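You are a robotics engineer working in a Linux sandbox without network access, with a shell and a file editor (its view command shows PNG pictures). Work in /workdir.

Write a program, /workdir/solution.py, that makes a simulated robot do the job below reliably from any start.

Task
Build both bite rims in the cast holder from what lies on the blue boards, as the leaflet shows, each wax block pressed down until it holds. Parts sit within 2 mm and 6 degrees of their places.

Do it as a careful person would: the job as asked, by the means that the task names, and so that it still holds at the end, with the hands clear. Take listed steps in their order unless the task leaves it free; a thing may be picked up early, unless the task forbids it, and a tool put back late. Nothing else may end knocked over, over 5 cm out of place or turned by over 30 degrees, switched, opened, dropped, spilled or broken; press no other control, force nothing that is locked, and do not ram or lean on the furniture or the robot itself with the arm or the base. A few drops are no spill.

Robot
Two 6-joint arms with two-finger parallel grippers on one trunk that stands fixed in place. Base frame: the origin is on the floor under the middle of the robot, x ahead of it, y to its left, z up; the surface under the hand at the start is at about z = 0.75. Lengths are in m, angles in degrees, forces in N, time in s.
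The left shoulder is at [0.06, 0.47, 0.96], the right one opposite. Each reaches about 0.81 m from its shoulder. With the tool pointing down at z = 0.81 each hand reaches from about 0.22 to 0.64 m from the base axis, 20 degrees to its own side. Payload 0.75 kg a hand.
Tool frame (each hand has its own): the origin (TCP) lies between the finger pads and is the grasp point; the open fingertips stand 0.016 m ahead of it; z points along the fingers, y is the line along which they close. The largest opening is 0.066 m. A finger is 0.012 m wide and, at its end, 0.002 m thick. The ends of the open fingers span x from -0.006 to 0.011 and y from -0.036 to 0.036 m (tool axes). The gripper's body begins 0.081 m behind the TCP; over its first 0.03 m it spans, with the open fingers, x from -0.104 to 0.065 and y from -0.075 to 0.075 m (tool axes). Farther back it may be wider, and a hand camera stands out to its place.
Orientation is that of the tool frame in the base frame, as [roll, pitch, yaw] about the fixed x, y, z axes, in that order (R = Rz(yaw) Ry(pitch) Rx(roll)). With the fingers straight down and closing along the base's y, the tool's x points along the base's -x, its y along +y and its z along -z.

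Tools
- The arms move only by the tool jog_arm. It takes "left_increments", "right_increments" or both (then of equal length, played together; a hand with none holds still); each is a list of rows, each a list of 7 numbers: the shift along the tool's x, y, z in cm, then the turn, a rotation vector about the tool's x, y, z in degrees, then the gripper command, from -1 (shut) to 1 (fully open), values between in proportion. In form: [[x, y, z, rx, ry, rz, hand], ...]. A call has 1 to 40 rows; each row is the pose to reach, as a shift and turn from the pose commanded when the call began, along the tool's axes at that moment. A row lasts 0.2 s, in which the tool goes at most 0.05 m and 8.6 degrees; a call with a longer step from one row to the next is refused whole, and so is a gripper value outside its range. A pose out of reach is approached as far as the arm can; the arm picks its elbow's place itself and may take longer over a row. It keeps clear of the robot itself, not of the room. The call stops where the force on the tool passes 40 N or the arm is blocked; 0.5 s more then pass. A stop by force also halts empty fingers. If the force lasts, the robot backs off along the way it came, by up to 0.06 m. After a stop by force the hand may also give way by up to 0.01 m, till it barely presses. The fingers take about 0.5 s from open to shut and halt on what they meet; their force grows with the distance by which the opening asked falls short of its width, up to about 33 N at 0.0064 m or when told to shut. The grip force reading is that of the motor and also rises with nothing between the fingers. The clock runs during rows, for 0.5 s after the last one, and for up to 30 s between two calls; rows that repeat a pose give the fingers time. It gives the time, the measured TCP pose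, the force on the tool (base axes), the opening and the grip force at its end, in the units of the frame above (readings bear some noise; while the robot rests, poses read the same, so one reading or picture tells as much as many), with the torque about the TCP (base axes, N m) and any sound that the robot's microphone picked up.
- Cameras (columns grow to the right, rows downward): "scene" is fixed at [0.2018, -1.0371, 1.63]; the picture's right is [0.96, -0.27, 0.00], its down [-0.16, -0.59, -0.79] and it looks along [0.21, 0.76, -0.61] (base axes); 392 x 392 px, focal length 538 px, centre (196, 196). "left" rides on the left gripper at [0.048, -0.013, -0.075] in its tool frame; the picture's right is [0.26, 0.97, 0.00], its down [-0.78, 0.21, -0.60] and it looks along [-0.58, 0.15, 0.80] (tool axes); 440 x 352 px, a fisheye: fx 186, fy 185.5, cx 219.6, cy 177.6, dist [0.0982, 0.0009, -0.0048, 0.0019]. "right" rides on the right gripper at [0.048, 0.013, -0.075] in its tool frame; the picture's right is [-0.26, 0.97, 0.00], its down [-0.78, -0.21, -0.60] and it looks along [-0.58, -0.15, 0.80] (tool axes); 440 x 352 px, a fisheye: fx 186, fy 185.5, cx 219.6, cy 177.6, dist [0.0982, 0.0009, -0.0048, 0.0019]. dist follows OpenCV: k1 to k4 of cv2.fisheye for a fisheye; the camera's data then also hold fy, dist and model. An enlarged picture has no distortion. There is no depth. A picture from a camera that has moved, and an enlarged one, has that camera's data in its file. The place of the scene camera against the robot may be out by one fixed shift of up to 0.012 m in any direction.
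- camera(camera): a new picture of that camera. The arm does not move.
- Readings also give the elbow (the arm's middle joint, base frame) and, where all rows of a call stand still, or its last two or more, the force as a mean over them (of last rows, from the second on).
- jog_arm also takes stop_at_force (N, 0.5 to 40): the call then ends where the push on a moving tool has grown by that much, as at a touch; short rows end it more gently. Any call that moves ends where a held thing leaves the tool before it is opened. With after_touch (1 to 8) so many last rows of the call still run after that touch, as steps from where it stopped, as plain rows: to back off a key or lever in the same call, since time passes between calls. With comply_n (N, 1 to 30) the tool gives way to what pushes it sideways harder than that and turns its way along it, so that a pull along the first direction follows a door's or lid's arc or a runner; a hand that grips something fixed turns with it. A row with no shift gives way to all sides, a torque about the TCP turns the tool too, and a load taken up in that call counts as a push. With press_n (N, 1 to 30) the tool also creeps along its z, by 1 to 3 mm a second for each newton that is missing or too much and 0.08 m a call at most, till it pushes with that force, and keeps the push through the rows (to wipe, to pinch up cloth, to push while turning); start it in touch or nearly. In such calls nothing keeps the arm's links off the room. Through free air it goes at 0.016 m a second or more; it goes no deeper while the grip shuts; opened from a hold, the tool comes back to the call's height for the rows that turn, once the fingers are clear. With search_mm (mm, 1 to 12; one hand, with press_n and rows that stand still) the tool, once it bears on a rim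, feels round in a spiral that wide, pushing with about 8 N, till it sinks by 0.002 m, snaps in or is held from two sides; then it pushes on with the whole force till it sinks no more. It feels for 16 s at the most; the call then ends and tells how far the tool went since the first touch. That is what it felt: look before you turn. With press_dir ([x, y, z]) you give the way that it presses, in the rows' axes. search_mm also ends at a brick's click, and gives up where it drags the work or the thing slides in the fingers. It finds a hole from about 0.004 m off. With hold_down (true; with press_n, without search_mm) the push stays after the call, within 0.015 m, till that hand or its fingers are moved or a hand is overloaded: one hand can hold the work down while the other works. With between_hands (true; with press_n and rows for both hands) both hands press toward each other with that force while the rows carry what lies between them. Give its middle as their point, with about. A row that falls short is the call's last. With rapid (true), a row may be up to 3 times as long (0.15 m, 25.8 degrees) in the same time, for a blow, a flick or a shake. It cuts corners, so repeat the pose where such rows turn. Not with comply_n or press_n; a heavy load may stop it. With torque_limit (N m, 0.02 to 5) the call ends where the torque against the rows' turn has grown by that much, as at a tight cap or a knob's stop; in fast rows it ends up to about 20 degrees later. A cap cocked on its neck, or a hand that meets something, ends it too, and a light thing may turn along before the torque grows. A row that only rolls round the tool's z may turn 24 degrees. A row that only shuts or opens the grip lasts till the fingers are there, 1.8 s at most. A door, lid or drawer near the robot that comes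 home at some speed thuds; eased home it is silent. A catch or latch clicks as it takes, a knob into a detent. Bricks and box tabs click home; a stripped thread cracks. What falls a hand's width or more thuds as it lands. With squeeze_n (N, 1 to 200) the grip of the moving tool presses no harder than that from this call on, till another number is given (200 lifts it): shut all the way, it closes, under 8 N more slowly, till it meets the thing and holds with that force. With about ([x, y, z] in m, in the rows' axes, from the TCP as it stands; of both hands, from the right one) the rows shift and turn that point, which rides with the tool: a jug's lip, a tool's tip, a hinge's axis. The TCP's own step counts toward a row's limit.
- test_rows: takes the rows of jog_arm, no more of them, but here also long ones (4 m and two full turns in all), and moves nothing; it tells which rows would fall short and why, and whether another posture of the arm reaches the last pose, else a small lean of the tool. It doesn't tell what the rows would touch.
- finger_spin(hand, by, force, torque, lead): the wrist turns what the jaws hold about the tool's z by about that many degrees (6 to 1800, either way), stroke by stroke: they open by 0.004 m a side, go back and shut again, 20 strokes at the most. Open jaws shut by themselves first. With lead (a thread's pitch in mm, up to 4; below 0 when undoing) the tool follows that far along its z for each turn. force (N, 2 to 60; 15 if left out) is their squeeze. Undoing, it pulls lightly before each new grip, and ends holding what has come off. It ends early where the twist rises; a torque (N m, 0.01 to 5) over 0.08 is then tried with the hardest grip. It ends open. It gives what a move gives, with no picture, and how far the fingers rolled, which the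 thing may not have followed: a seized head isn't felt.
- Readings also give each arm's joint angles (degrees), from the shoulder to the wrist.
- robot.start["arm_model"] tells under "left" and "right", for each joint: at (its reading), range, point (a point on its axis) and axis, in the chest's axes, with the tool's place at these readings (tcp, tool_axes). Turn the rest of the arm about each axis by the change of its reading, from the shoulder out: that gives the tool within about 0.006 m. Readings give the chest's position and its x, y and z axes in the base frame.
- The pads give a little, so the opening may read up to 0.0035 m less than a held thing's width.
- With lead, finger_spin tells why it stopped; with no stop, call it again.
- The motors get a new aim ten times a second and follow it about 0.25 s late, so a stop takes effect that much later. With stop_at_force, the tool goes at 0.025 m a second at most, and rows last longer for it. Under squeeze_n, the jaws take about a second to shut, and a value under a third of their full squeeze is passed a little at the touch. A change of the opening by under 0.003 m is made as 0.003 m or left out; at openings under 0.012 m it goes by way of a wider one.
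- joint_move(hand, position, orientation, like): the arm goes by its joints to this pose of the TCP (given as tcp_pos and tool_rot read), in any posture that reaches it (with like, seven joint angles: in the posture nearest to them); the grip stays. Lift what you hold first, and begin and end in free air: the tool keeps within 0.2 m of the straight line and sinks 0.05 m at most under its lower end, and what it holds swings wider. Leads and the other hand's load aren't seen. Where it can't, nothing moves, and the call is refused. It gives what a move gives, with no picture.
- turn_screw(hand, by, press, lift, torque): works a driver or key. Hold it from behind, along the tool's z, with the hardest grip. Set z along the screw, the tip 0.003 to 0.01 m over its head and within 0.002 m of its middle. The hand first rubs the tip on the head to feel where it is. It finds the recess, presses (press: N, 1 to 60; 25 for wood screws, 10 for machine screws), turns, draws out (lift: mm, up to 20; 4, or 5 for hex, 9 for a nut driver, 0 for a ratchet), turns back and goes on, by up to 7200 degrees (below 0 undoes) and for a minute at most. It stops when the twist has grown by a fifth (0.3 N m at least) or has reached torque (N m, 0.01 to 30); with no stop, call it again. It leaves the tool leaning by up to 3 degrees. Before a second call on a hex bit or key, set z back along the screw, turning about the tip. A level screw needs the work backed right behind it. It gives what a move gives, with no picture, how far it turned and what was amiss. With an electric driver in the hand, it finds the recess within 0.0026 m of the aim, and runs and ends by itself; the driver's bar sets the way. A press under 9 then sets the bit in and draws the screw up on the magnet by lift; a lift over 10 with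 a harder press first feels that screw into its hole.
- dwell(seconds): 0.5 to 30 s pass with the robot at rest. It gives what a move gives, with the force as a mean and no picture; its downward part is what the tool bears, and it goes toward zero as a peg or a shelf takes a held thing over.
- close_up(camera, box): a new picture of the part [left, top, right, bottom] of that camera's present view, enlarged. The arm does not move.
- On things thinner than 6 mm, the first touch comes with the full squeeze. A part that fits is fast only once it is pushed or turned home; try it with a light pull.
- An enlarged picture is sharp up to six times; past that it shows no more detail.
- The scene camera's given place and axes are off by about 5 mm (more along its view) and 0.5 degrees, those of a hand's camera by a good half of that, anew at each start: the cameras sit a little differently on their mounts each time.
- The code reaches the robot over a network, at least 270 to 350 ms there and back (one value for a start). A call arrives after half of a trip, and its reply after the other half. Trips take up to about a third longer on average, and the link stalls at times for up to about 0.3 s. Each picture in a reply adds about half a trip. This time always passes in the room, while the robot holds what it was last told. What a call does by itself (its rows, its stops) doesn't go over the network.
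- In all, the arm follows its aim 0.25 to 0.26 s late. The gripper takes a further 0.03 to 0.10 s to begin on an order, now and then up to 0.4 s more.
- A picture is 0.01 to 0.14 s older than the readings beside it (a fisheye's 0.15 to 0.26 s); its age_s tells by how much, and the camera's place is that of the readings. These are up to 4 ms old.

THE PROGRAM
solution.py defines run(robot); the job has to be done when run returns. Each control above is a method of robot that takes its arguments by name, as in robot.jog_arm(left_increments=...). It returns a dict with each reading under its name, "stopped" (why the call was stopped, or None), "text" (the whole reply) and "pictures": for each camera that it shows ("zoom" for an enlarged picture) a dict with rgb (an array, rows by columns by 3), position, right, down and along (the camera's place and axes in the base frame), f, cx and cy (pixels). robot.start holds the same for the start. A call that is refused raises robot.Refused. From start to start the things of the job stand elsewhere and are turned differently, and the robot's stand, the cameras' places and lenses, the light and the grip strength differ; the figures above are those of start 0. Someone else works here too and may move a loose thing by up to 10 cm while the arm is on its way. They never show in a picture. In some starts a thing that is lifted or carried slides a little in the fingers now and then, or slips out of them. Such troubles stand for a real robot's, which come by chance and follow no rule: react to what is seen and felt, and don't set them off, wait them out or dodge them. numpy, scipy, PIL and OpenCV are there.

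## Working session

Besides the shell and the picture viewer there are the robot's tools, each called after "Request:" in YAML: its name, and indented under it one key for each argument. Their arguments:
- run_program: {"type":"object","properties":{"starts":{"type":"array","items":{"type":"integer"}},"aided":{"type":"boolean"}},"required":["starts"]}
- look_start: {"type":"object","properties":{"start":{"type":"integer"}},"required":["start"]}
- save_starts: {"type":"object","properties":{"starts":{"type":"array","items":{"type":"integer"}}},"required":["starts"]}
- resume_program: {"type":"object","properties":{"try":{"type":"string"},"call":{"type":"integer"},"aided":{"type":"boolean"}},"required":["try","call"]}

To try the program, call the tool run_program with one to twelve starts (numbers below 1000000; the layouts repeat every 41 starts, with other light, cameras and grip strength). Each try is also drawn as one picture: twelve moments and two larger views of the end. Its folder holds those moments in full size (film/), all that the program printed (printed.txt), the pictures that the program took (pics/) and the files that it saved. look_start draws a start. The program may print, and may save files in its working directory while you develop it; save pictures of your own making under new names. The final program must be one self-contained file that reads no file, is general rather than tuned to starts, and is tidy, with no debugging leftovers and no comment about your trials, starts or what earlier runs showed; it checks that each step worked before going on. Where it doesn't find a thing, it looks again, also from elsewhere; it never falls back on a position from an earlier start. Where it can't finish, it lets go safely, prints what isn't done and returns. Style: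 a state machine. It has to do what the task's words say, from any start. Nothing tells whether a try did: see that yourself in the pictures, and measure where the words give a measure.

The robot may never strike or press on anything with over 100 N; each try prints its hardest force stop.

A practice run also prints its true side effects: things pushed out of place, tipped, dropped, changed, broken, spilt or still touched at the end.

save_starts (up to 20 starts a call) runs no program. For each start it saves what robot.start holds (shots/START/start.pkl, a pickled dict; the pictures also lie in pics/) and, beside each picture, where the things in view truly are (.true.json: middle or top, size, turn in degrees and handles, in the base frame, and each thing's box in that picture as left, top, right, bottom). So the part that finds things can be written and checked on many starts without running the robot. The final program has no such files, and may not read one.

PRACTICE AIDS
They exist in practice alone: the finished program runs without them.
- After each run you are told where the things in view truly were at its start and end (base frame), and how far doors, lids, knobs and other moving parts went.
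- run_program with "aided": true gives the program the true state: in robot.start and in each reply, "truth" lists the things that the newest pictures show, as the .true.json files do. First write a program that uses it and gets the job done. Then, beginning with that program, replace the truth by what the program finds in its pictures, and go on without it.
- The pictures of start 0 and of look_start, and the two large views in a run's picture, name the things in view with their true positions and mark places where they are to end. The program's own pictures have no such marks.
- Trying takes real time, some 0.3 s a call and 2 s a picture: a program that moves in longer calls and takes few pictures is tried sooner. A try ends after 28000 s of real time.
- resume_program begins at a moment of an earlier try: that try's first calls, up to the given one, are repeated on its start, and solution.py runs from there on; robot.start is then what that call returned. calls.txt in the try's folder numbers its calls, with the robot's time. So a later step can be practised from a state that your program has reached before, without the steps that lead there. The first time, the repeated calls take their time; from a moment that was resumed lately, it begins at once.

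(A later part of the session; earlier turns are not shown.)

```bash
cd /workdir; cat src/d_picture.py src/e_fit.py src/f_arm.py
```

```text
# ------------------------------------------------------------------ pictures

# Each paint's hue (degrees), its least and greatest saturation, and how far it may stray from those.
PAINTS = {"red": (1, 0.48, 0.8, 0.09), "pink": (350, 0.24, 0.48, 0.08), "magenta": (323, 0.24, 0.65, 0.1),
          "brown": (22, 0.4, 0.75, 0.07), "yellow": (44, 0.24, 0.58, 0.07), "mint": (154, 0.24, 0.4, 0.08),
          "blue": (213, 0.38, 0.6, 0.1), "bench": (150, 0.04, 0.08, 0.07), "metal": (220, 0, 0.04, 0.1),
          "black": (0, 0, 0, 0.45)}


def ramp(value, start, end):
    return np.clip((value - start) / (end - start), 0, 1)


def likeness(colours, paint):
    """How well colours suit a paint, from 0 to 1. Overexposure bleaches a paint and shifts its hue."""
    hue, least, greatest, stray = PAINTS[paint]
    hsv = cv2.cvtColor(np.float32(colours / 255).reshape(-1, 1, 3), cv2.COLOR_RGB2HSV).reshape(colours.shape)
    chroma, value = hsv[..., 1] * np.exp(1j * np.radians(hsv[..., 0] - hue)), hsv[..., 2]
    glare = ramp(value, 0.88, 1)
    off = abs(chroma - np.clip(chroma.real, least * (1 - 0.75 * glare), greatest))
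    lit = {"black": ramp(value, 0.42, 0.25), "metal": ramp(value, 0.2, 0.4),
           "bench": ramp(value, 0.1, 0.18) * (1 - glare)}.get(paint, ramp(value, 0.08, 0.2))
    return lit / (1 + (off / stray) ** 4)


def white_balance(shot):
    """Gains that make the fingers in a hand's picture as black as they are."""
    colours = shot["rgb"][130:300].reshape(-1, 3) + 1.0
    dark = colours[abs(colours.mean(1) - 45) < 25]
    return np.array([1.03, 1, 0.99]) / np.median(dark / dark[:, 1:2], axis=0)


class Picture:
    """A camera picture, plain or fisheye, with its colours balanced by `gain`, taken from the pose `T`."""

    def __init__(self, shot, gain=1.0, T=None):
        rgb = shot["rgb"].astype(np.float32)
        rgb *= 1 + (gain - 1) * ramp(rgb.max(2, keepdims=True), 255, 220)
        self.rgb = cv2.GaussianBlur(rgb, (0, 0), 0.7)
        self.f, self.centre = shot["f"], np.array([shot["cx"], shot["cy"]]) - 0.5
        self.focal = np.array([shot["f"], shot.get("fy", shot["f"])])
        self.dist = shot.get("dist") if shot.get("model") == "fisheye" else None
        self.T = T

    def project(self, points):
        """Pixels of points given in the camera's frame."""
        side, depth = points[..., :2], points[..., 2:]
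        if self.dist is None:
            return self.centre + self.focal * side / np.maximum(depth, 1e-4)
        angle = np.arctan2(np.linalg.norm(side, axis=-1, keepdims=True), depth)
        return self.centre + self.focal * unit(side) * angle * np.polyval([*self.dist[::-1], 1], angle ** 2)

    def shows(self, points, border=3):
        pixels = self.project(points)
        inside = ((pixels > border) & (pixels < np.array(self.rgb.shape[1::-1]) - 1 - border)).all(-1)
        return inside & (unit(points)[..., 2] > 0.47)

    def sample(self, grid):
        """Colours at a grid of points."""
        return cv2.remap(self.rgb, self.project(grid).astype(np.float32), None, cv2.INTER_LINEAR,
                         borderMode=cv2.BORDER_REPLICATE)


# ------------------------------------------------------------------ fitting shapes to edges

@dataclass(eq=False)
class Body:
    """A shape and its pose in the camera's frame. A fixed one only hides others.

    A fit tells the length of edge in view, the share of it that was found, and a merit that also counts how closely."""
    shape: Shape
    T: np.ndarray
    fixed: bool = False
    seen: float = 0.0
    score: float = 0.0
    merit: float = 0.0


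@dataclass
class Link:
    """Expects `body` at `offset` in the frame of `anchor` (None: the camera), with the covariance `doubt`."""
    anchor: Body
    body: Body
    offset: np.ndarray
    doubt: np.ndarray


def hidden(points, triangles, margin=0.5 * MM):
    """Which points (camera frame) lie behind one of the triangles."""
    a, b, c = triangles.astype(np.float32).transpose(1, 0, 2)
    normal = np.cross(b - a, c - a)
    reach = (normal * a).sum(1)
    front = reach < 0
    a, b, c, normal, reach = a[front], b[front], c[front], normal[front], reach[front]
    near = (points - margin * unit(points)).astype(np.float32)
    behind = near @ normal.T < reach
    for p, q in ((a, b), (b, c), (c, a)):
        behind &= near @ np.cross(p, q).T <= 0
    return behind.any(1)


class Outline:
    """The visible edge points of a body, each with the line across the edge along which to search."""

    def __init__(self, body, triangles, pictures):
        shape, T = body.shape, body.T
        facing = np.einsum("nij,nj->ni", shape.sides, inv(T)[:3, 3] - shape.ends[:, 0]) > 0
        contour = facing[:, 0] != facing[:, 1]
        index = np.flatnonzero((contour | (shape.sharp & facing.all(1)))[shape.edge])
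        points = apply(T, shape.points[index])
        across = np.cross(unit(points), shape.steps[index] @ T[:3, :3].T)
        length = np.linalg.norm(across, axis=1)
        across = unit(across) * np.where(facing[shape.edge[index], 0], 1, -1)[:, None]
        source = np.full(len(index), -1)
        for n, picture in sorted(enumerate(pictures), key=lambda item: item[1].f):
            source[picture.shows(points)] = n
        keep = (source >= 0) & (length > 0.2 * MM)
        keep[keep] = ~hidden(points[keep] + 0.15 * MM * across[keep], triangles)
        self.body, self.index, self.source = body, index[keep], source[keep]
        self.points, self.across, self.length = points[keep], across[keep], length[keep]
        edge = shape.edge[self.index]
        self.contour, self.paint = contour[edge], shape.paint[edge]
        self.foot = self.contour & ((shape.sides[edge] @ (pictures[0].T @ T)[2, :3]).min(1) < -0.6)

    def scan(self, pictures, reach):
        """Rates every place on the search lines as the edge: a step in colour, with the body's paint inside.

        The paint counts less at a body's foot, where a glossy flank mirrors the ground."""
        self.pixel = np.linalg.norm(self.points, axis=1) / np.array([p.f for p in pictures])[self.source]
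        step = np.maximum(0.7 * self.pixel, reach / 24)
        half = min(int(reach / step.min()), 24) + 5
        self.offsets = step[:, None] * np.arange(-half, half + 1)
        lines = self.points[:, None] + self.offsets[..., None] * self.across[:, None]
        colours = np.zeros(lines.shape, np.float32)
        for n, picture in enumerate(pictures):
            if (self.source == n).any():
                colours[self.source == n] = picture.sample(lines[self.source == n])
        own = np.zeros(self.offsets.shape, np.float32)
        for paint in set(self.paint):
            own[self.paint == paint] = likeness(colours[self.paint == paint], paint)
        light = np.log(colours + 20)
        change = np.roll(light, -1, 1) - np.roll(light, 1, 1)
        grey = change.mean(2, keepdims=True)
        slope = np.sqrt(grey[..., 0] ** 2 + 3 * ((change - grey) ** 2).sum(2))
        before, after = np.roll(slope, 1, 1), np.roll(slope, -1, 1)
        peak = (slope >= before) & (slope > after)
        self.offsets += peak * step[:, None] * 0.5 * (after - before) / np.maximum(2 * slope - before - after, 1e-6)
        inside = np.maximum(np.roll(own, 2, 1), np.roll(own, 3, 1))
        outside = np.minimum(np.roll(own, -2, 1), np.roll(own, -3, 1))
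        inside = np.maximum(inside, 0.4 * self.foot[:, None])
        fits = inside * np.where(self.contour[:, None], 1 - 0.75 * outside, 0.6 * outside)
        self.rating = peak * slope ** 2 / (slope ** 2 + 0.12 ** 2) * (0.02 + fits)
        self.rating[:, :3] = self.rating[:, -3:] = 0

    def misses(self, width):
        """How far each point is from its likeliest edge now, how sure that edge is, and its variance."""
        now = apply(self.body.T, self.body.shape.points[self.index])
        gap = self.offsets - ((now - self.points) * self.across).sum(1, keepdims=True)
        odds = self.rating * np.exp(-0.5 * (gap / np.hypot(width, 0.6 * self.pixel[:, None])) ** 2)
        total = odds.sum(1) + 1e-9
        miss = (odds * gap).sum(1) / total
        variance = (odds * (gap - miss[:, None]) ** 2).sum(1) / total
        return miss, total / (total + 0.15), variance + (0.15 * MM) ** 2 + (0.4 * self.pixel) ** 2 + (width / 4) ** 2

    def equations(self, width):
        miss, sure, variance = self.misses(width)
        across = self.across @ self.body.T[:3, :3]
        slopes = np.c_[across, np.cross(self.body.shape.points[self.index], across)]
        return slopes, miss, sure / variance * self.length / (6 * MM)


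def fit(pictures, bodies, links, widths=(2, 1, 0.5, 0.3)):
    """Moves the free bodies until their edges lie on those in the pictures, searching ever nearer (mm)."""
    free = [body for body in bodies if not body.fixed]
    slot = {body: slice(6 * n, 6 * n + 6) for n, body in enumerate(free)}
    for width in np.array(widths) * MM:
        triangles = np.concatenate([apply(body.T, body.shape.triangles) for body in bodies])
        outlines = [Outline(body, triangles, pictures) for body in free]
        outlines = [outline for outline in outlines if len(outline.index) > 3]
        for outline in outlines:
            outline.scan(pictures, 2.5 * width)
        for _ in range(4):
            H, g = np.diag(np.tile(spread(100, 90) ** -2, len(free))), np.zeros(6 * len(free))
            for outline in outlines:
                slopes, miss, weight = outline.equations(width)
                H[slot[outline.body], slot[outline.body]] += slopes.T * weight @ slopes
                g[slot[outline.body]] += slopes.T @ (weight * miss)
            for link in links:
                between = link.body.T if link.anchor is None else inv(link.anchor.T) @ link.body.T
                slopes = np.zeros((6, len(g)))
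                if link.body in slot:
                    slopes[:, slot[link.body]] = np.eye(6)
                if link.anchor in slot:
                    slopes[:, slot[link.anchor]] = -adjoint(inv(between))
                weighted = np.linalg.solve(link.doubt, slopes).T
                H += weighted @ slopes
                g -= weighted @ twist(inv(link.offset) @ between)
            change = np.linalg.solve(H, g)
            for body in free:
                body.T = body.T @ untwist(change[slot[body]])
    for outline in outlines:
        body, weight = outline.body, outline.length * np.where(outline.contour & ~outline.foot, 1, 0.5)
        miss, sure, _ = outline.misses(0.3 * MM)
        body.seen, body.score = weight.sum(), np.average(sure, weights=weight)
        body.merit = body.score - 0.5 * math.sqrt(np.average(miss ** 2, weights=weight * sure)) / MM
    return outlines



# ------------------------------------------------------------------ arms

UPPER_ARM, FOREARM, HAND = np.array([0.05955, 0, 0.3]), 0.3, 0.19974
DOWN = rot(0, 180)
TIP = np.array([3.3, 0, 16.3]) * MM
WIDEST = 66 * MM
BODY = np.array([(x, y, z) for z in (-0.081, -0.111)
                 for x, half in ((0.065, 0.03), (0.02, 0.075), (-0.03, 0.075), (-0.067, 0.04), (-0.104, 0.03))
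                 for y in np.linspace(-half, half, 5 if z > -0.1 else 2)] + [(0, 0, -HAND)])
TABLE, BOARD = 0.75, 8 * MM
CRUISE = TABLE + 0.095
SURELY_FREE = 0.61


class Setback(Exception):
    """A step did not work out as planned."""


class Lost(Setback):
    """A part is not where it was expected."""


class Upset(Setback):
    """The holder, or something built on it, is no longer where it was."""


def forward(q):
    """The tool's pose in the shoulder's frame."""
    R = rot(2, q[0]) @ rot(1, q[1])
    elbow = R @ UPPER_ARM
    R = R @ rot(1, q[2])
    wrist = elbow + FOREARM * R[:, 2]
    R = R @ rot(2, q[3]) @ rot(1, q[4]) @ rot(2, q[5])
    return pose(wrist + HAND * R[:, 2], R)


def inverse(T):
    """Joint angles for one or many tool poses in the shoulder's frame."""
    R = T[..., :3, :3]
    x, y, z = np.moveaxis(T[..., :3, 3] - HAND * R[..., 2], -1, 0)
    upper, crank = np.linalg.norm(UPPER_ARM), math.atan2(UPPER_ARM[0], UPPER_ARM[2])
    bend = np.arccos(np.clip((x * x + y * y + z * z - upper ** 2 - FOREARM ** 2) / (2 * upper * FOREARM), -1, 1))
    waist = np.arctan2(y, x)
    rise = np.arctan2(np.hypot(x, y), z) - np.arctan2(FOREARM * np.sin(bend), upper + FOREARM * np.cos(bend))
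    along = np.stack([np.cos(waist) * np.sin(rise + bend), np.sin(waist) * np.sin(rise + bend),
                      np.cos(rise + bend)], -1)
    side = np.stack([-np.sin(waist), np.cos(waist), 0 * waist], -1)
    M = np.stack([np.cross(side, along), side, along], -2) @ R
    return np.degrees(np.stack([waist, rise - crank, bend + crank, np.arctan2(M[..., 1, 2], M[..., 0, 2]),
                                np.arccos(np.clip(M[..., 2, 2], -1, 1)), np.arctan2(M[..., 2, 1], -M[..., 2, 0])], -1))


def strain(q):
    """How awkward one or many postures are; infinite beyond the limits."""
    low, high = np.array([-100, -70, 35, -125, 12, -168]), np.array([100, 65, 162, 125, 118, 168])
    easy_low, easy_high = np.array([-90, -55, 62, -100, 30, -138]), np.array([90, 55, 138, 100, 105, 138])
    cost = (((q - np.clip(q, easy_low, easy_high)) / 12) ** 2).sum(-1)
    return np.where(((q > low) & (q < high)).all(-1), cost, np.inf)


def steps_between(A, B, shift, turn):
    between = inv(A) @ B
    return max(math.ceil(np.linalg.norm(between[:3, 3]) / shift), math.ceil(angle_of(between) / turn), 1)


class Arm:
    """One arm with its hand and camera. Poses are true ones: the readings corrected by `errors`."""

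    ERROR_SPREAD = np.r_[0.5, 0.5, 0.5, 2.5, 1.2, 3, spread([6, 6, 4], 0.5), spread(3.5, 0.25)]
    FRICTION = np.array([0.12, 0.95, 0.32, 0.16, 0.18, 0.1])
    STIFFNESS = np.array([6.0, 4.6, 4.0, 1.2, 1.6, 0.5])
    SCATTER = np.array([0.55, 0.55, 0.55, 0.12, 0.12, 0.12])

    def __init__(self, robot, side):
        self.robot, self.side = robot, side
        self.sign = 1 if side == "left" else -1
        self.shoulder = pose(np.add(robot.start["arm_model"][side]["point"][1], robot.start["chest position"]))
        self.errors = np.zeros(18)
        self.friction = np.array([self.FRICTION, self.FRICTION])
        shot = robot.start["pictures"][side]
        self.gain, self.fisheye = white_balance(shot), Picture(shot)
        self.opening, self.aim, self.snapped = WIDEST, None, False
        self.read(robot.start)
        u, _, vt = np.linalg.svd(np.c_[shot["right"], shot["down"], shot["along"]])
        self.mount = inv(self.measured) @ pose(shot["position"], u @ vt)

    def read(self, reply):
        roll, pitch, yaw = reply[f"{self.side}_tool_rot"]
        self.measured = pose(reply[f"{self.side}_tcp_pos"], rot(2, yaw) @ rot(1, pitch) @ rot(0, roll))
        self.q = inverse(inv(self.shoulder) @ self.measured)
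        self.width, self.reply = reply[f"{self.side}_grip_width"], reply
        self.snapped |= any(line.startswith("heard") and "snap" in line for line in reply["text"].splitlines())

    # -- geometry

    def tool(self, q=None):
        return self.shoulder @ untwist(self.errors[6:12]) @ forward((self.q if q is None else q) + self.errors[:6])

    def lens(self):
        """The camera's pose in the tool's frame."""
        return self.mount @ untwist(self.errors[12:])

    def camera(self, q=None):
        return self.tool(q) @ self.lens()

    def joints(self, T):
        return inverse(inv(self.shoulder @ untwist(self.errors[6:12])) @ T) - self.errors[:6]

    def jacobian(self, point):
        """Shift of a point of the tool (mm) and its turn (degrees), for one degree of each joint."""
        T = self.tool()
        nudged = [self.tool(self.q + 0.01 * axis) for axis in np.eye(6)]
        return np.array([gap_between(T, U, point) for U in nudged]).T / 0.01

    def hull(self):
        return np.r_[BODY, [TIP + [0, side * self.width / 2, 0] for side in (1, -1)]]

    def clearance(self, points):
        """How far points of the hand keep from the robot's beam and from this arm's pedestal."""
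        x, y, z = np.moveaxis(points - self.shoulder[:3, 3], -1, 0)
        blocks = (x - 0.105, z + 0.152), (np.hypot(x, y) - 0.092, z + 0.091)
        return np.minimum(*[np.hypot(np.maximum(out, 0), np.maximum(up, 0)) for out, up in blocks]).min(-1) - 0.03

    def fingers(self):
        return Body(fingers_shape(round(self.width / MM)), inv(self.lens()), fixed=True)

    # -- moving

    def sync(self):
        """Makes the commanded pose a known one: the present."""
        reading, T = self.reply, self.measured
        self.read(self.robot.joint_move(hand=self.side, position=reading[f"{self.side}_tcp_pos"],
                                        orientation=reading[f"{self.side}_tool_rot"],
                                        like=reading[f"{self.side}_joint angles"]))
        self.aim = T

    @staticmethod
    def sag(q):
        """How far the commands must lie from a posture to bear the arm's weight there."""
        T, lowered = forward(np.r_[0, q[1:]]), forward(np.r_[0, q[1:]] + [0, 0, 0, 0, 90, 0])
        roll = math.sin(math.radians(q[1] + q[2])) * math.sin(math.radians(q[3])) * math.sin(math.radians(q[4]))
        return np.array([0, -2.2 * T[0, 3], -0.48, 0.55 * roll, 0.4 * lowered[2, 2], 0])

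    def play(self, commands):
        """Sends joint commands as rows of tool poses."""
        poses, last = [], inverse(inv(self.shoulder) @ self.aim)
        for command in commands:
            count = steps_between(forward(last), forward(command), 0.04, 7.5)
            poses += [self.shoulder @ forward(q) for q in np.linspace(last, command, count + 1)[1:]]
            last = command
        grip = float(np.interp(self.opening / MM, [0, 26, 66], [-1, -0.2, 1]))
        for first in range(0, len(poses), 40):
            batch = poses[first:first + 40]
            rows = [(twist(inv(self.aim) @ T) / spread(10, 1)).tolist() + [grip] for T in batch]
            self.read(self.robot.jog_arm(**{f"{self.side}_increments": rows}))
            trouble = self.reply["stopped"] or ("out of reach" in self.reply["text"] and "out of reach")
            self.aim = self.measured if trouble else batch[-1]
            if trouble:
                raise Setback(f"the {self.side} arm was stopped: {trouble}")

    def follow(self, path, learn=False):
        """Follows joint postures, commanding each joint as far ahead as its friction holds it back."""
        commands, last = [], self.q
        for q in path:
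            way = np.sign(q - last) * (abs(q - self.q) > 0.05)
            commands.append(q + self.sag(q) + way * np.where(way > 0, *self.friction))
            last = q
        self.play(commands + [commands[-1]] * 2 + [last + self.sag(last)])
        if learn:
            short = np.clip(way * (last - self.q), -0.3, 0.3)
            self.friction += 0.2 * short * [way > 0, way < 0]
            self.friction = np.clip(self.friction, 0.2 * self.FRICTION, 2.5 * self.FRICTION)

    def line(self, A, B, step):
        """Postures along the straight way between two tool poses."""
        turn = twist(inv(A) @ B) * [0, 0, 0, 1, 1, 1]
        return [self.joints(shifted(A @ untwist(share * turn), share * (B - A)[:3, 3]))
                for share in np.linspace(0, 1, steps_between(A, B, step, 5) + 1)[1:]]

    def slide(self, T, step=0.01):
        self.follow(self.line(self.tool(), T, step))

    def travel(self, T, load=np.zeros((0, 3))):
        """Goes up, across and down to a tool pose, no farther out than it starts or ends."""
        hull, start = np.r_[self.hull(), load], self.tool()
        outmost = max(apply(start, hull)[:, 0].max(), apply(T, hull)[:, 0].max(), SURELY_FREE)

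        def clear(U):
            points = apply(U, hull)
            return shifted(U, [min(outmost - points[:, 0].max(), 0), 0, max(CRUISE - points[:, 2].min(), 0)])

        first, last = self.joints(clear(start)), self.joints(clear(T))
        count = max(math.ceil((abs(last - first) / [3, 3, 4, 6, 6, 7]).max()), 1)
        across = [self.joints(clear(self.tool(q))) for q in np.linspace(first, last, count + 1)[1:]]
        self.follow(self.line(start, clear(start), 0.015) + across + self.line(clear(T), T, 0.015))

    def correction(self, T, point, weights):
        """The joint change toward a tool pose that leaves the least error, given that each moved joint adds some."""
        J, gap = self.jacobian(point), gap_between(self.tool(), T, point) * weights
        scatter = np.c_[np.linalg.solve(J, np.diag(self.SCATTER)), np.diag(0.04 + 0.1 * self.FRICTION)]
        options = []
        for moved in itertools.product((0, 1), repeat=6):
            used = J * weights[:, None] * moved
            change = np.linalg.solve(used.T @ used + 0.002 * np.eye(6), used.T @ gap)
            options.append((((gap - used @ change) ** 2).sum() + 0.6 * ((used @ scatter) ** 2).sum(), change))
        return min(options[1:], key=lambda option: option[0])[1]

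    def settle(self, T, point=TIP, tolerance=0.7, tries=10):
        """Corrects until a point of the tool is within so many mm of where the tool pose puts it, if it can."""
        weights = np.array([1, 1, 0.5, 0.3, 0.3, 0.45])
        for attempt in range(tries + 1):
            error = np.linalg.norm(gap_between(self.tool(), T, point) * weights)
            if error < tolerance * (1 + attempt / tries) or attempt == tries:
                return error
            self.follow([self.q + self.correction(T, point, weights)], learn=True)

    def press(self, point, forces):
        """Pushes a point of the tool straight down, with one force (N) after another until a snap, then eases off."""
        newton = -MM * np.degrees(self.jacobian(point)[2]) / self.STIFFNESS
        rest, last = self.q + self.sag(self.q), 0
        lead = self.FRICTION * np.clip(50 * newton, -1, 1)
        for force in forces:
            if not self.snapped:
                self.play([rest + lead + push * newton for push in (*range(last + 4, force, 4), force, force, force)])
                last = force
        self.play([rest + last / 2 * newton] + [rest] * 2)

    def grip(self, opening):
        self.opening = min(opening, WIDEST)
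        self.play([self.q + self.sag(self.q)] * 4)

    def park(self):
        self.travel(pose([0.3, self.sign * 0.47, 1.0], rot(2, 180) @ DOWN))

    # -- looking

    def picture(self):
        return Picture(self.robot.camera(camera=self.side)["pictures"][self.side], self.gain, self.camera())

    def close_up(self, points):
        """An enlarged picture of these points of the room."""
        pixels = self.fisheye.project(apply(inv(self.camera()), points))
        size = np.array(self.fisheye.rgb.shape[1::-1])
        half = np.clip(np.ptp(pixels, axis=0).max() / 2 + 14, 40, 120)
        middle = np.clip((pixels.min(0) + pixels.max(0)) / 2, half + size * 0.04, size * 0.96 - half)
        box = [int(edge) for edge in (*(middle - half), *(middle + half))]
        return Picture(self.robot.close_up(camera=self.side, box=box)["pictures"]["zoom"], self.gain, self.camera())

    def view(self, target, outmost, distance, spin=0, sway=0):
        """A tool pose, no farther out than `outmost`, from which the camera sees the target past the fingers."""
        x, y, _ = target - self.shoulder[:3, 3]
        gaze = unit(np.array([-0.2, 0.05 * self.sign, 1]))
        options = []
        for lean in range(-20, 56, 5):
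            R = rot(2, math.degrees(math.atan2(y, x)) + 180) @ rot(1, lean) @ rot(0, sway) @ DOWN @ rot(2, spin)
            T = pose(target - R @ (distance * gaze + self.lens()[:3, 3]), R)
            points = apply(T, self.hull())
            if points[:, 2].min() > TABLE + 0.08 and points[:, 0].max() < outmost and self.clearance(points) > 0.02:
                options.append((strain(self.joints(T)) + (lean / 20) ** 2, T))
        cost, T = min(options, key=lambda option: option[0], default=(np.inf, None))
        return T if np.isfinite(cost) else None
```

```bash
cd /workdir; cat src/h_calibrate.py src/i_parts.py
```

```text
ROUGH, FINE = (3, 2, 1.2, 0.6, 0.3), (1.5, 0.8, 0.4, 0.3)


def best_fit(pictures, shape, guesses, others, doubt, widths):
    """Fits a shape from each guess (room poses) and returns the body that suits the pictures best."""
    bodies = [Body(shape, inv(pictures[0].T) @ guess) for guess in guesses]
    for body in bodies:
        fit(pictures, [body, *others], [Link(None, body, body.T, doubt)], widths)
    return max(bodies, key=lambda body: body.score)


def sight_holder(arm, centre):
    """Searches a new picture for the holder; returns the pictures and the holder as a body, or None."""
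    wide, others = arm.picture(), [arm.fingers()]
    guesses = guess_holder(wide, others[0], centre)
    pictures = [wide, arm.close_up(apply(guesses[0], HOLDER.corners))]
    body = best_fit(pictures, HOLDER, guesses, others, within(8, 4), ROUGH)
    return (pictures, body) if body.score > 0.45 and body.seen > 0.3 else None


def sight_part(shape, arm, picture, centre, half):
    """Yields the rating and room pose of each likely part of this shape in an enlarged picture."""
    fingers = arm.fingers()
    for guesses in guess_part(shape, picture, fingers, centre, half):
        body = best_fit([picture], shape, guesses, [fingers], within([5, 5, 3], [8, 8, 10]), ROUGH)
        inside, ring = coverage(picture, body, [fingers])
        if picture.shows(apply(body.T, shape.corners)).all():
            yield body.score * (inside - 0.5 * ring), picture.T @ body.T


# ------------------------------------------------------------------ calibration

@dataclass
class Sighting:
    """Where an arm's camera saw the holder and the fingers, in its own frame."""
    arm: Arm
    q: np.ndarray
    picture: Picture
    holder: np.ndarray
    fingers: np.ndarray = None


def calibrate(arms, sightings):
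    """Sets the arms' errors so that all sightings agree. Returns the holder's pose and the misfit of each sighting."""
    def holder_at(x):
        return pose([x[0], x[1], TABLE], rot(2, x[2]))

    def misfits(x):
        for arm, errors in zip(arms, x[3:].reshape(2, -1)):
            arm.errors = errors * arm.ERROR_SPREAD
        return np.array([gap_between(holder_at(x), s.arm.camera(s.q) @ s.holder, HOLDER.middle)
                         for s in sightings]) / [0.3, 0.3, 0.4, 0.2, 0.2, 0.12]

    def residuals(x):
        rows = [misfits(x).ravel(), x[3:]]
        for arm in arms:
            own = [s for s in sightings if s.arm is arm]
            rows.append(np.mean([(arm.tool(s.q) - arm.shoulder @ forward(s.q))[:3, 3] for s in own], 0) / (3 * MM))
            rows += [twist(arm.lens() @ s.fingers) / spread(0.3, 0.3) for s in own if s.fingers is not None]
        return np.concatenate(rows)

    seen = sightings[0].arm.camera(sightings[0].q) @ sightings[0].holder
    start = np.r_[seen[:2, 3], yaw_of(seen), np.concatenate([arm.errors / arm.ERROR_SPREAD for arm in arms])]
    x = least_squares(residuals, start, x_scale="jac", loss="soft_l1", f_scale=2.5, ftol=1e-4).x
    return holder_at(x), np.linalg.norm(misfits(x), axis=1)


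def sight_fingers(sighting):
    body = Body(fingers_shape(66), inv(sighting.arm.lens()))
    fit([sighting.picture], [body], [Link(None, body, body.T, within(3, 0.25))], (4, 3, 2, 1, 0.5, 0.3))
    sighting.fingers = body.T if body.score > 0.5 else None


# ------------------------------------------------------------------ the parts and how to hold them

UPRIGHT_LEANS, ALL_LEANS = range(-56, 57, 8), range(-176, 180, 8)


@dataclass(eq=False)
class Grip:
    """The tool's pose in a part's frame, and the part's width between the fingers."""
    T: np.ndarray
    width: float
    cost: float


def grips_at(x, y, z, direction, width, cost=0.0, leans=UPRIGHT_LEANS):
    """Grips that close along a direction (degrees from x) at many leans, reaching down to z at x, y (mm)."""
    grips = []
    for turn, lean in itertools.product((90, 270), leans):
        R = rot(2, direction + turn) @ rot(1, lean) @ DOWN
        tip = np.array([x, y, z], float)
        if leans is UPRIGHT_LEANS:
            corner = 4.85 * abs(R[2, 0])
            tip += corner * UP + (4.5 - corner) * R[:, 2] / -R[2, 2] * [1, 1, 0]
        grips.append(Grip(pose(tip * MM - R @ TIP, R), width * MM, cost))
    return grips


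def arch_grips(angles, z, width, cost):
    """Grips that pinch the arch at these angles along it."""
    stations = [(*on_arch(angle), cost + ((angle - 90) / 38) ** 2) for angle in angles]
    return [grip for point, out, extra in stations
            for grip in grips_at(*point, z, math.degrees(math.atan2(out[1], out[0])), width, extra)]


@dataclass(eq=False)
class Part:
    """A thing of the job. It belongs at `seat` on its base, and is lowered there by way of the heights `hovers`.

    `T` is its pose in the room, and `offset` that on its base once it is in place. A part that is `askew` may be
    tilted by an unknown angle, and is laid flat before it is put on."""
    name: str
    shape: Shape
    base: "Part" = None
    seat: np.ndarray = None
    grips: list = ()
    hovers: tuple = ()
    wax: bool = False
    rolling_grips: list = ()
    T: np.ndarray = None
    offset: np.ndarray = None
    askew: bool = False
    stagings: int = 0
    suspicion: int = 0
    mishaps: collections.Counter = field(default_factory=collections.Counter)

    def nominal(self):
        """Its place in the holder's frame."""
        return np.eye(4) if self.base is None else self.base.nominal() @ self.seat

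    def corners(self):
        return apply(self.T, self.shape.corners)

    def middle(self):
        return apply(self.T, self.shape.middle)

    def twins(self, T):
        """The poses that look the same as this one."""
        return [T @ pose(rotation=rot(2, turn)) for turn in ((0, 180) if self.shape.rolls else (0,))]


def leaflet(holder):
    """The parts in the order in which they are put on."""
    def at(x, y, z):
        return pose(np.array([x, y, z]) * MM)

    def cast(name, shape, x):
        return Part(name, shape, holder, at(x, 0, POCKET_FLOOR),
                    grips_at(0, 8, 6.5, 0, 58) + grips_at(0, 0.5, 6.5, 90, 57, 1.5), (7,))

    def bars(paint, length, base, hovers):
        shape, grips = bar_shape(paint, length), grips_at(0, 0, 3.5, 0, 10) + grips_at(0, 0, 3.5, 90, length, 1.5)
        return [Part(f"{which} {paint} block", shape, base, at(x, LEG_END - length / 2, PLATE_HEIGHT), grips, hovers,
                     wax=True, rolling_grips=grips_at(0, 0, 6, 90, length, 1.5, ALL_LEANS))
                for which, x in (("first", -LEG), ("second", LEG))]

    mint = cast("mint cast", cast_shape("mint", False), -POCKET)
    yellow = cast("yellow cast", cast_shape("yellow", True), POCKET)
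    upper = Part("upper baseplate", baseplate_shape("magenta", True), mint, at(0, 0, PLATE_LIFT),
                 grips_at(0, 8, 3, 0, 55) + arch_grips((30, 60, 90, 120, 150), 3.5, 15, 3), (9,))
    lower = Part("lower baseplate", baseplate_shape("brown", False), yellow, at(0, 0, PLATE_LIFT),
                 grips_at(0, 8, 3, 0, 55) + arch_grips((22, 158), 3.5, 15, 1), (19, 8))
    curved = Part("curved block", curved_shape(), upper, at(0, 0, PLATE_HEIGHT),
                  arch_grips((30, 50, 70, 90, 110, 130, 150), 3.5, 10.5, 0), (3,), wax=True)
    return [mint, upper, curved, *bars("red", 24, upper, (15, 3)), yellow, lower, *bars("pink", 29.2, lower, (3,))]


# ------------------------------------------------------------------ what is where

CONVINCING = {"mint": 0.3, "yellow": 0.3, "magenta": 0.3, "brown": 0.3, "red": 0.4, "pink": 0.28}


def around(point, half):
    return point + half * np.array([(1, 1, 0), (1, -1, 0), (-1, 1, 0), (-1, -1, 0)])


def levelled(T, height):
    return pose([T[0, 3], T[1, 3], height], rot(2, yaw_of(T)))


class Prior:
    """A pose that a part may have, within so many mm and degrees about a pivot (room axes).

    It has to fit better than others by its handicap."""

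    def __init__(self, T, pivot, shift, turn, handicap=0.0, askew=False):
        A = adjoint(inv(T) @ pose(pivot))
        self.T, self.doubt, self.handicap, self.askew = T, A @ within(shift, turn) @ A.T, handicap, askew


class Floor:
    """A map of where the pictures showed bare bench or bare board."""

    ORIGIN, CELL, SIZE = np.array([0.14, -0.7]), 2 * MM, (350, 700)

    def __init__(self):
        self.cells = self.ORIGIN + np.moveaxis(np.indices(self.SIZE), 0, -1) * self.CELL
        self.votes, self.weight = np.zeros((2, *self.SIZE)), np.full((2, *self.SIZE), 1e-9)
        self.update()

    def add(self, picture, blinds):
        covered = cv2.dilate(silhouette(picture, blinds), np.ones((9, 9)))
        for n, (height, paint) in enumerate(((0, "bench"), (BOARD, "blue"))):
            points = apply(inv(picture.T), np.dstack([self.cells, np.full(self.SIZE, TABLE + height)]))
            free = cv2.remap(covered, picture.project(points).astype(np.float32), None, cv2.INTER_NEAREST) == 0
            weight = picture.shows(points) * free * np.linalg.norm(points, axis=2) ** -6
            self.votes[n] += weight * likeness(picture.sample(points), paint)
            self.weight[n] += weight
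        self.update()

    def update(self):
        bench, blue = (self.votes / self.weight > 0.4).astype(np.uint8)
        blue, boards = cv2.morphologyEx(blue, cv2.MORPH_OPEN, np.ones((9, 9))), np.zeros_like(blue)
        for patch in cv2.findContours(blue, cv2.RETR_EXTERNAL, cv2.CHAIN_APPROX_SIMPLE)[0]:
            if cv2.contourArea(patch) * self.CELL ** 2 > 0.008:
                cv2.fillConvexPoly(boards, cv2.boxPoints(cv2.minAreaRect(patch)).round().astype(np.int32), 1)
        front = boards.any(1).argmax()
        self.heights = TABLE + BOARD * boards
        self.cluttered = cv2.morphologyEx(bench | boards, cv2.MORPH_CLOSE, np.ones((33, 33))) == 0
        self.cluttered[:front + 60], bench[:front] = False, 0
        self.room, on_board, self.from_boards = [self.CELL * cv2.distanceTransform(mask, cv2.DIST_L2, 5)
                                                 for mask in (bench & ~boards, blue & boards, 1 - boards)]
        self.room += on_board

    def at(self, points):
        cell = np.clip(np.round((points[..., :2] - self.ORIGIN) / self.CELL).astype(int), 0, np.array(self.SIZE) - 1)
        return cell[..., 0], cell[..., 1]

    def under(self, point):
        """The height at which a thing rests that has its weight over this point."""
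        return self.heights[self.at(around(point, 2 * MM))].max()

    def skyline(self, things):
        """The heights of the bench with these things on it."""
        heights = self.heights.astype(np.float32)
        for corners in sorted((thing.corners() for thing in things), key=lambda corners: corners[:, 2].max()):
            outline = cv2.convexHull(np.c_[self.at(corners)[::-1]].astype(np.int32))
            cv2.fillConvexPoly(heights, outline, corners[:, 2].max())
        return cv2.dilate(heights, np.ones((13, 13)))

    def spots(self, radius):
        """Level places with this much bare room around them."""
        chosen = np.zeros(self.SIZE, bool)
        chosen[::12, ::12] = True
        chosen &= (self.room > radius) & (self.from_boards < 0.12)
        return np.c_[self.cells[chosen], self.heights[chosen]]


class Bench:
    """All that is known of where things are."""

    def __init__(self):
        self.holder = Part("cast holder", HOLDER)
        self.parts = leaflet(self.holder)
        self.floor = Floor()
        self.letdowns = []

    def known(self):
        return [thing for thing in (self.holder, *self.parts) if thing.T is not None]

    def built(self):
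        return [part for part in self.parts if part.offset is not None]

    def riders(self, thing):
        return [part for part in self.built() if part.base is thing]

    def assembly(self):
        """The holder and all that is built on it, as one shape."""
        shape = Shape()
        for thing in (self.holder, *self.built()):
            shape.include(thing.shape, inv(self.holder.T) @ thing.T)
        return shape.done()

    def outmost(self, point):
        """How far out the hand may go at a point without meeting what stands at the back of the bench."""
        return max(SURELY_FREE, point[0] + 0.06, 0 if self.holder.T is None else self.holder.T[0, 3] + 0.12)

    def move(self, thing, T):
        thing.T = T
        for part in self.riders(thing):
            self.move(part, T @ part.offset)

    def fix(self, part):
        """Records a part as sitting on its base."""
        part.offset = levelled(inv(part.base.T) @ part.T, part.seat[2, 3])
        self.move(part, part.base.T @ part.offset)

    def unfix(self, part):
        """Records a part as loose again. Wax that holds stays on it."""
        part.offset = None
        for rider in self.riders(part):
            if not rider.wax:
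                self.unfix(rider)

    def place_of(self, part):
        """Where a part belongs: midway between its place on its base and its place on the holder."""
        on_base = part.base.T @ part.seat
        half = twist(inv(on_base) @ self.holder.T @ part.nominal()) * [0.5, 0.5, 0, 0, 0, 0.5]
        return on_base @ untwist(half)

    def miss(self, part):
        """How far a part is from its place: across and up (mm), and turned (degrees)."""
        gap = min((gap_between(np.eye(4), inv(self.place_of(part)) @ T, part.shape.middle) for T in part.twins(part.T)),
                  key=lambda gap: abs(gap[3:]).sum())
        return np.linalg.norm(gap[:2]), gap[2], np.linalg.norm(gap[3:])

    def in_place(self, part):
        across, up, turned = self.miss(part)
        return across < 1.7 and up < 2.2 and turned < 4.5

    def other_stance(self, part):
        """A straight block on its side instead of upright, or the reverse.

        Its top and bottom look alike; on its side it is taken to have rolled off a board."""
        def likelihood(T):
            return round(T[2, 2]) + self.floor.from_boards[self.floor.at(part.middle() + 0.015 * T[:3, 2])]

        return max((part.shape.rolled(part.T, roll) for roll in (90, -90)), key=likelihood)

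    def lying(self, part, any_stance=True):
        """Priors for a loose part about where it was: flat on the bench or board, or else tilted."""
        middle, priors = part.middle(), []
        on_edge = np.ptp(self.floor.heights[self.floor.at(part.corners())]) > 0
        for n, T in enumerate([part.T, self.other_stance(part)] if any_stance and part.shape.rolls else [part.T]):
            flat = part.shape.laid(T, self.floor.under(middle))
            priors += [Prior(flat, middle, [4, 4, 1.3], [0.4, 0.4, 6], 0.02 * n, part.wax and on_edge),
                       Prior(T, middle, 4, [12, 12, 6], 0.02 * n + (0.06 if on_edge else 0.14), True)]
        return priors

    def seated(self, part):
        """Priors for a part that was let go on its base: down in its place, or else caught on something."""
        flat = part.base.T @ levelled(inv(part.base.T) @ part.T, part.seat[2, 3])
        return [Prior(flat, part.middle(), [1.5, 1.5, 1], [0.4, 0.4, 3]), Prior(part.T, part.middle(), 3, 6, 0.07)]

    def track(self, arm, picture, part, prior, widths, at_holder):
        """Fits a part from a prior, and if asked what it is to sit on. Returns the fitted bodies."""
        eye, holder, base = inv(picture.T), self.holder, part.base
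        bodies = {thing: Body(thing.shape, eye @ thing.T, fixed=True) for thing in self.known()
                  if np.linalg.norm(thing.middle() - part.middle()) < 0.15 or thing is holder or thing is base}
        bodies[part].T = eye @ prior.T
        links, carriers = [Link(None, bodies[part], bodies[part].T, prior.doubt)], [part]
        if at_holder:
            links.append(Link(None, bodies[holder], bodies[holder].T, within([3, 3, 0.7], [0.2, 0.2, 2])))
            if base is not holder:
                carriers.append(base)
                links.append(Link(bodies[holder], bodies[base], base.nominal(), within([1, 1, 0.15], [0.2, 0.2, 1.5])))
        links += [Link(bodies[carrier], bodies[block], block.offset, within([0.3, 0.3, 0.15], 0.4))
                  for carrier in carriers for block in self.riders(carrier) if block.wax and block in bodies]
        for link in links:
            link.body.fixed = False
        fit([picture], [arm.fingers(), *bodies.values()], links, widths)
        return {thing: body for thing, body in bodies.items() if not body.fixed}

    def observe(self, arm, part, priors, widths, at_holder):
        """Takes a picture of a part and corrects its pose, and those of its base and the holder if asked."""
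        holder, base, focus = self.holder, part.base, part.corners()
        self.move(holder, levelled(holder.T, TABLE))
        if at_holder:
            focus = np.r_[focus, around(apply(holder.T, [np.sign(part.nominal()[0, 3]) * POCKET * MM, 0, 0.015]), 0.03)]
        picture = arm.close_up(focus)
        fits = {prior: self.track(arm, picture, part, prior, widths, at_holder) for prior in priors}
        prior, bodies = max(fits.items(), key=lambda item: item[1][part].merit - item[0].handicap)
        for thing, least, trouble in ((holder, 0.35, Upset), (base, 0.22, Upset), (part, 0.38, Lost)):
            if thing in bodies and bodies[thing].score < least:
                raise trouble(f"the {thing.name} is not where it was expected")
        if at_holder:
            self.move(holder, picture.T @ bodies[holder].T)
            if base is not holder:
                base.T = picture.T @ bodies[base].T
                self.fix(base)
        self.move(part, picture.T @ bodies[part].T)
        part.askew = prior.askew

    def scan(self, arm, centre, shapes, heights=(TABLE,)):
        """Searches the bench about a point for loose parts of these shapes. Returns (rating, shape, pose) of each."""
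        overview, finds = arm.close_up(around(centre, 0.12)), []
        self.floor.add(overview, arm.fingers())
        for shape, height in itertools.product(shapes, heights):
            enough, middle = CONVINCING[shape.paint[0]], np.r_[centre[:2], height + shape.middle[2] + 3 * MM]
            for rating, T in sight_part(shape, arm, overview, middle, 0.13):
                spot = apply(T, shape.middle)
                if rating > 0.6 * enough and not self.taken(spot, shape):
                    finds += [(rating, shape, T) for rating, T in
                              sight_part(shape, arm, arm.close_up(around(spot, 0.035)), spot, 0.03) if rating > enough]
        return finds

    def taken(self, spot, shape):
        """Whether a known part of this paint already lies at a spot."""
        return any(part.shape.paint[0] == shape.paint[0] and
                   part.shape.touches(apply(inv(part.T), [np.r_[spot[:2], part.corners()[:, 2].min()]]))[-1]
                   for part in self.parts if part.T is not None)

    def assign(self, finds, choosy=False):
        """Gives each missing part the best find of its shape.

        Finds count less far from the boards, and where an earlier one has not stood up to a closer look."""
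        def merit(find):
            rating, shape, T = find
            spot = apply(T, shape.middle)
            return (rating - 2 * max(self.floor.from_boards[self.floor.at(spot)] - 0.1, 0)
                    - sum(0.1 for letdown in self.letdowns if np.linalg.norm(letdown - spot) < 0.015))

        for part, find in itertools.product(self.parts, sorted(finds, key=merit, reverse=True)):
            _, shape, T = find
            if part.T is None and shape is part.shape and not self.taken(apply(T, shape.middle), shape):
                if not choosy or merit(find) > CONVINCING[shape.paint[0]]:
                    self.move(part, T)
```

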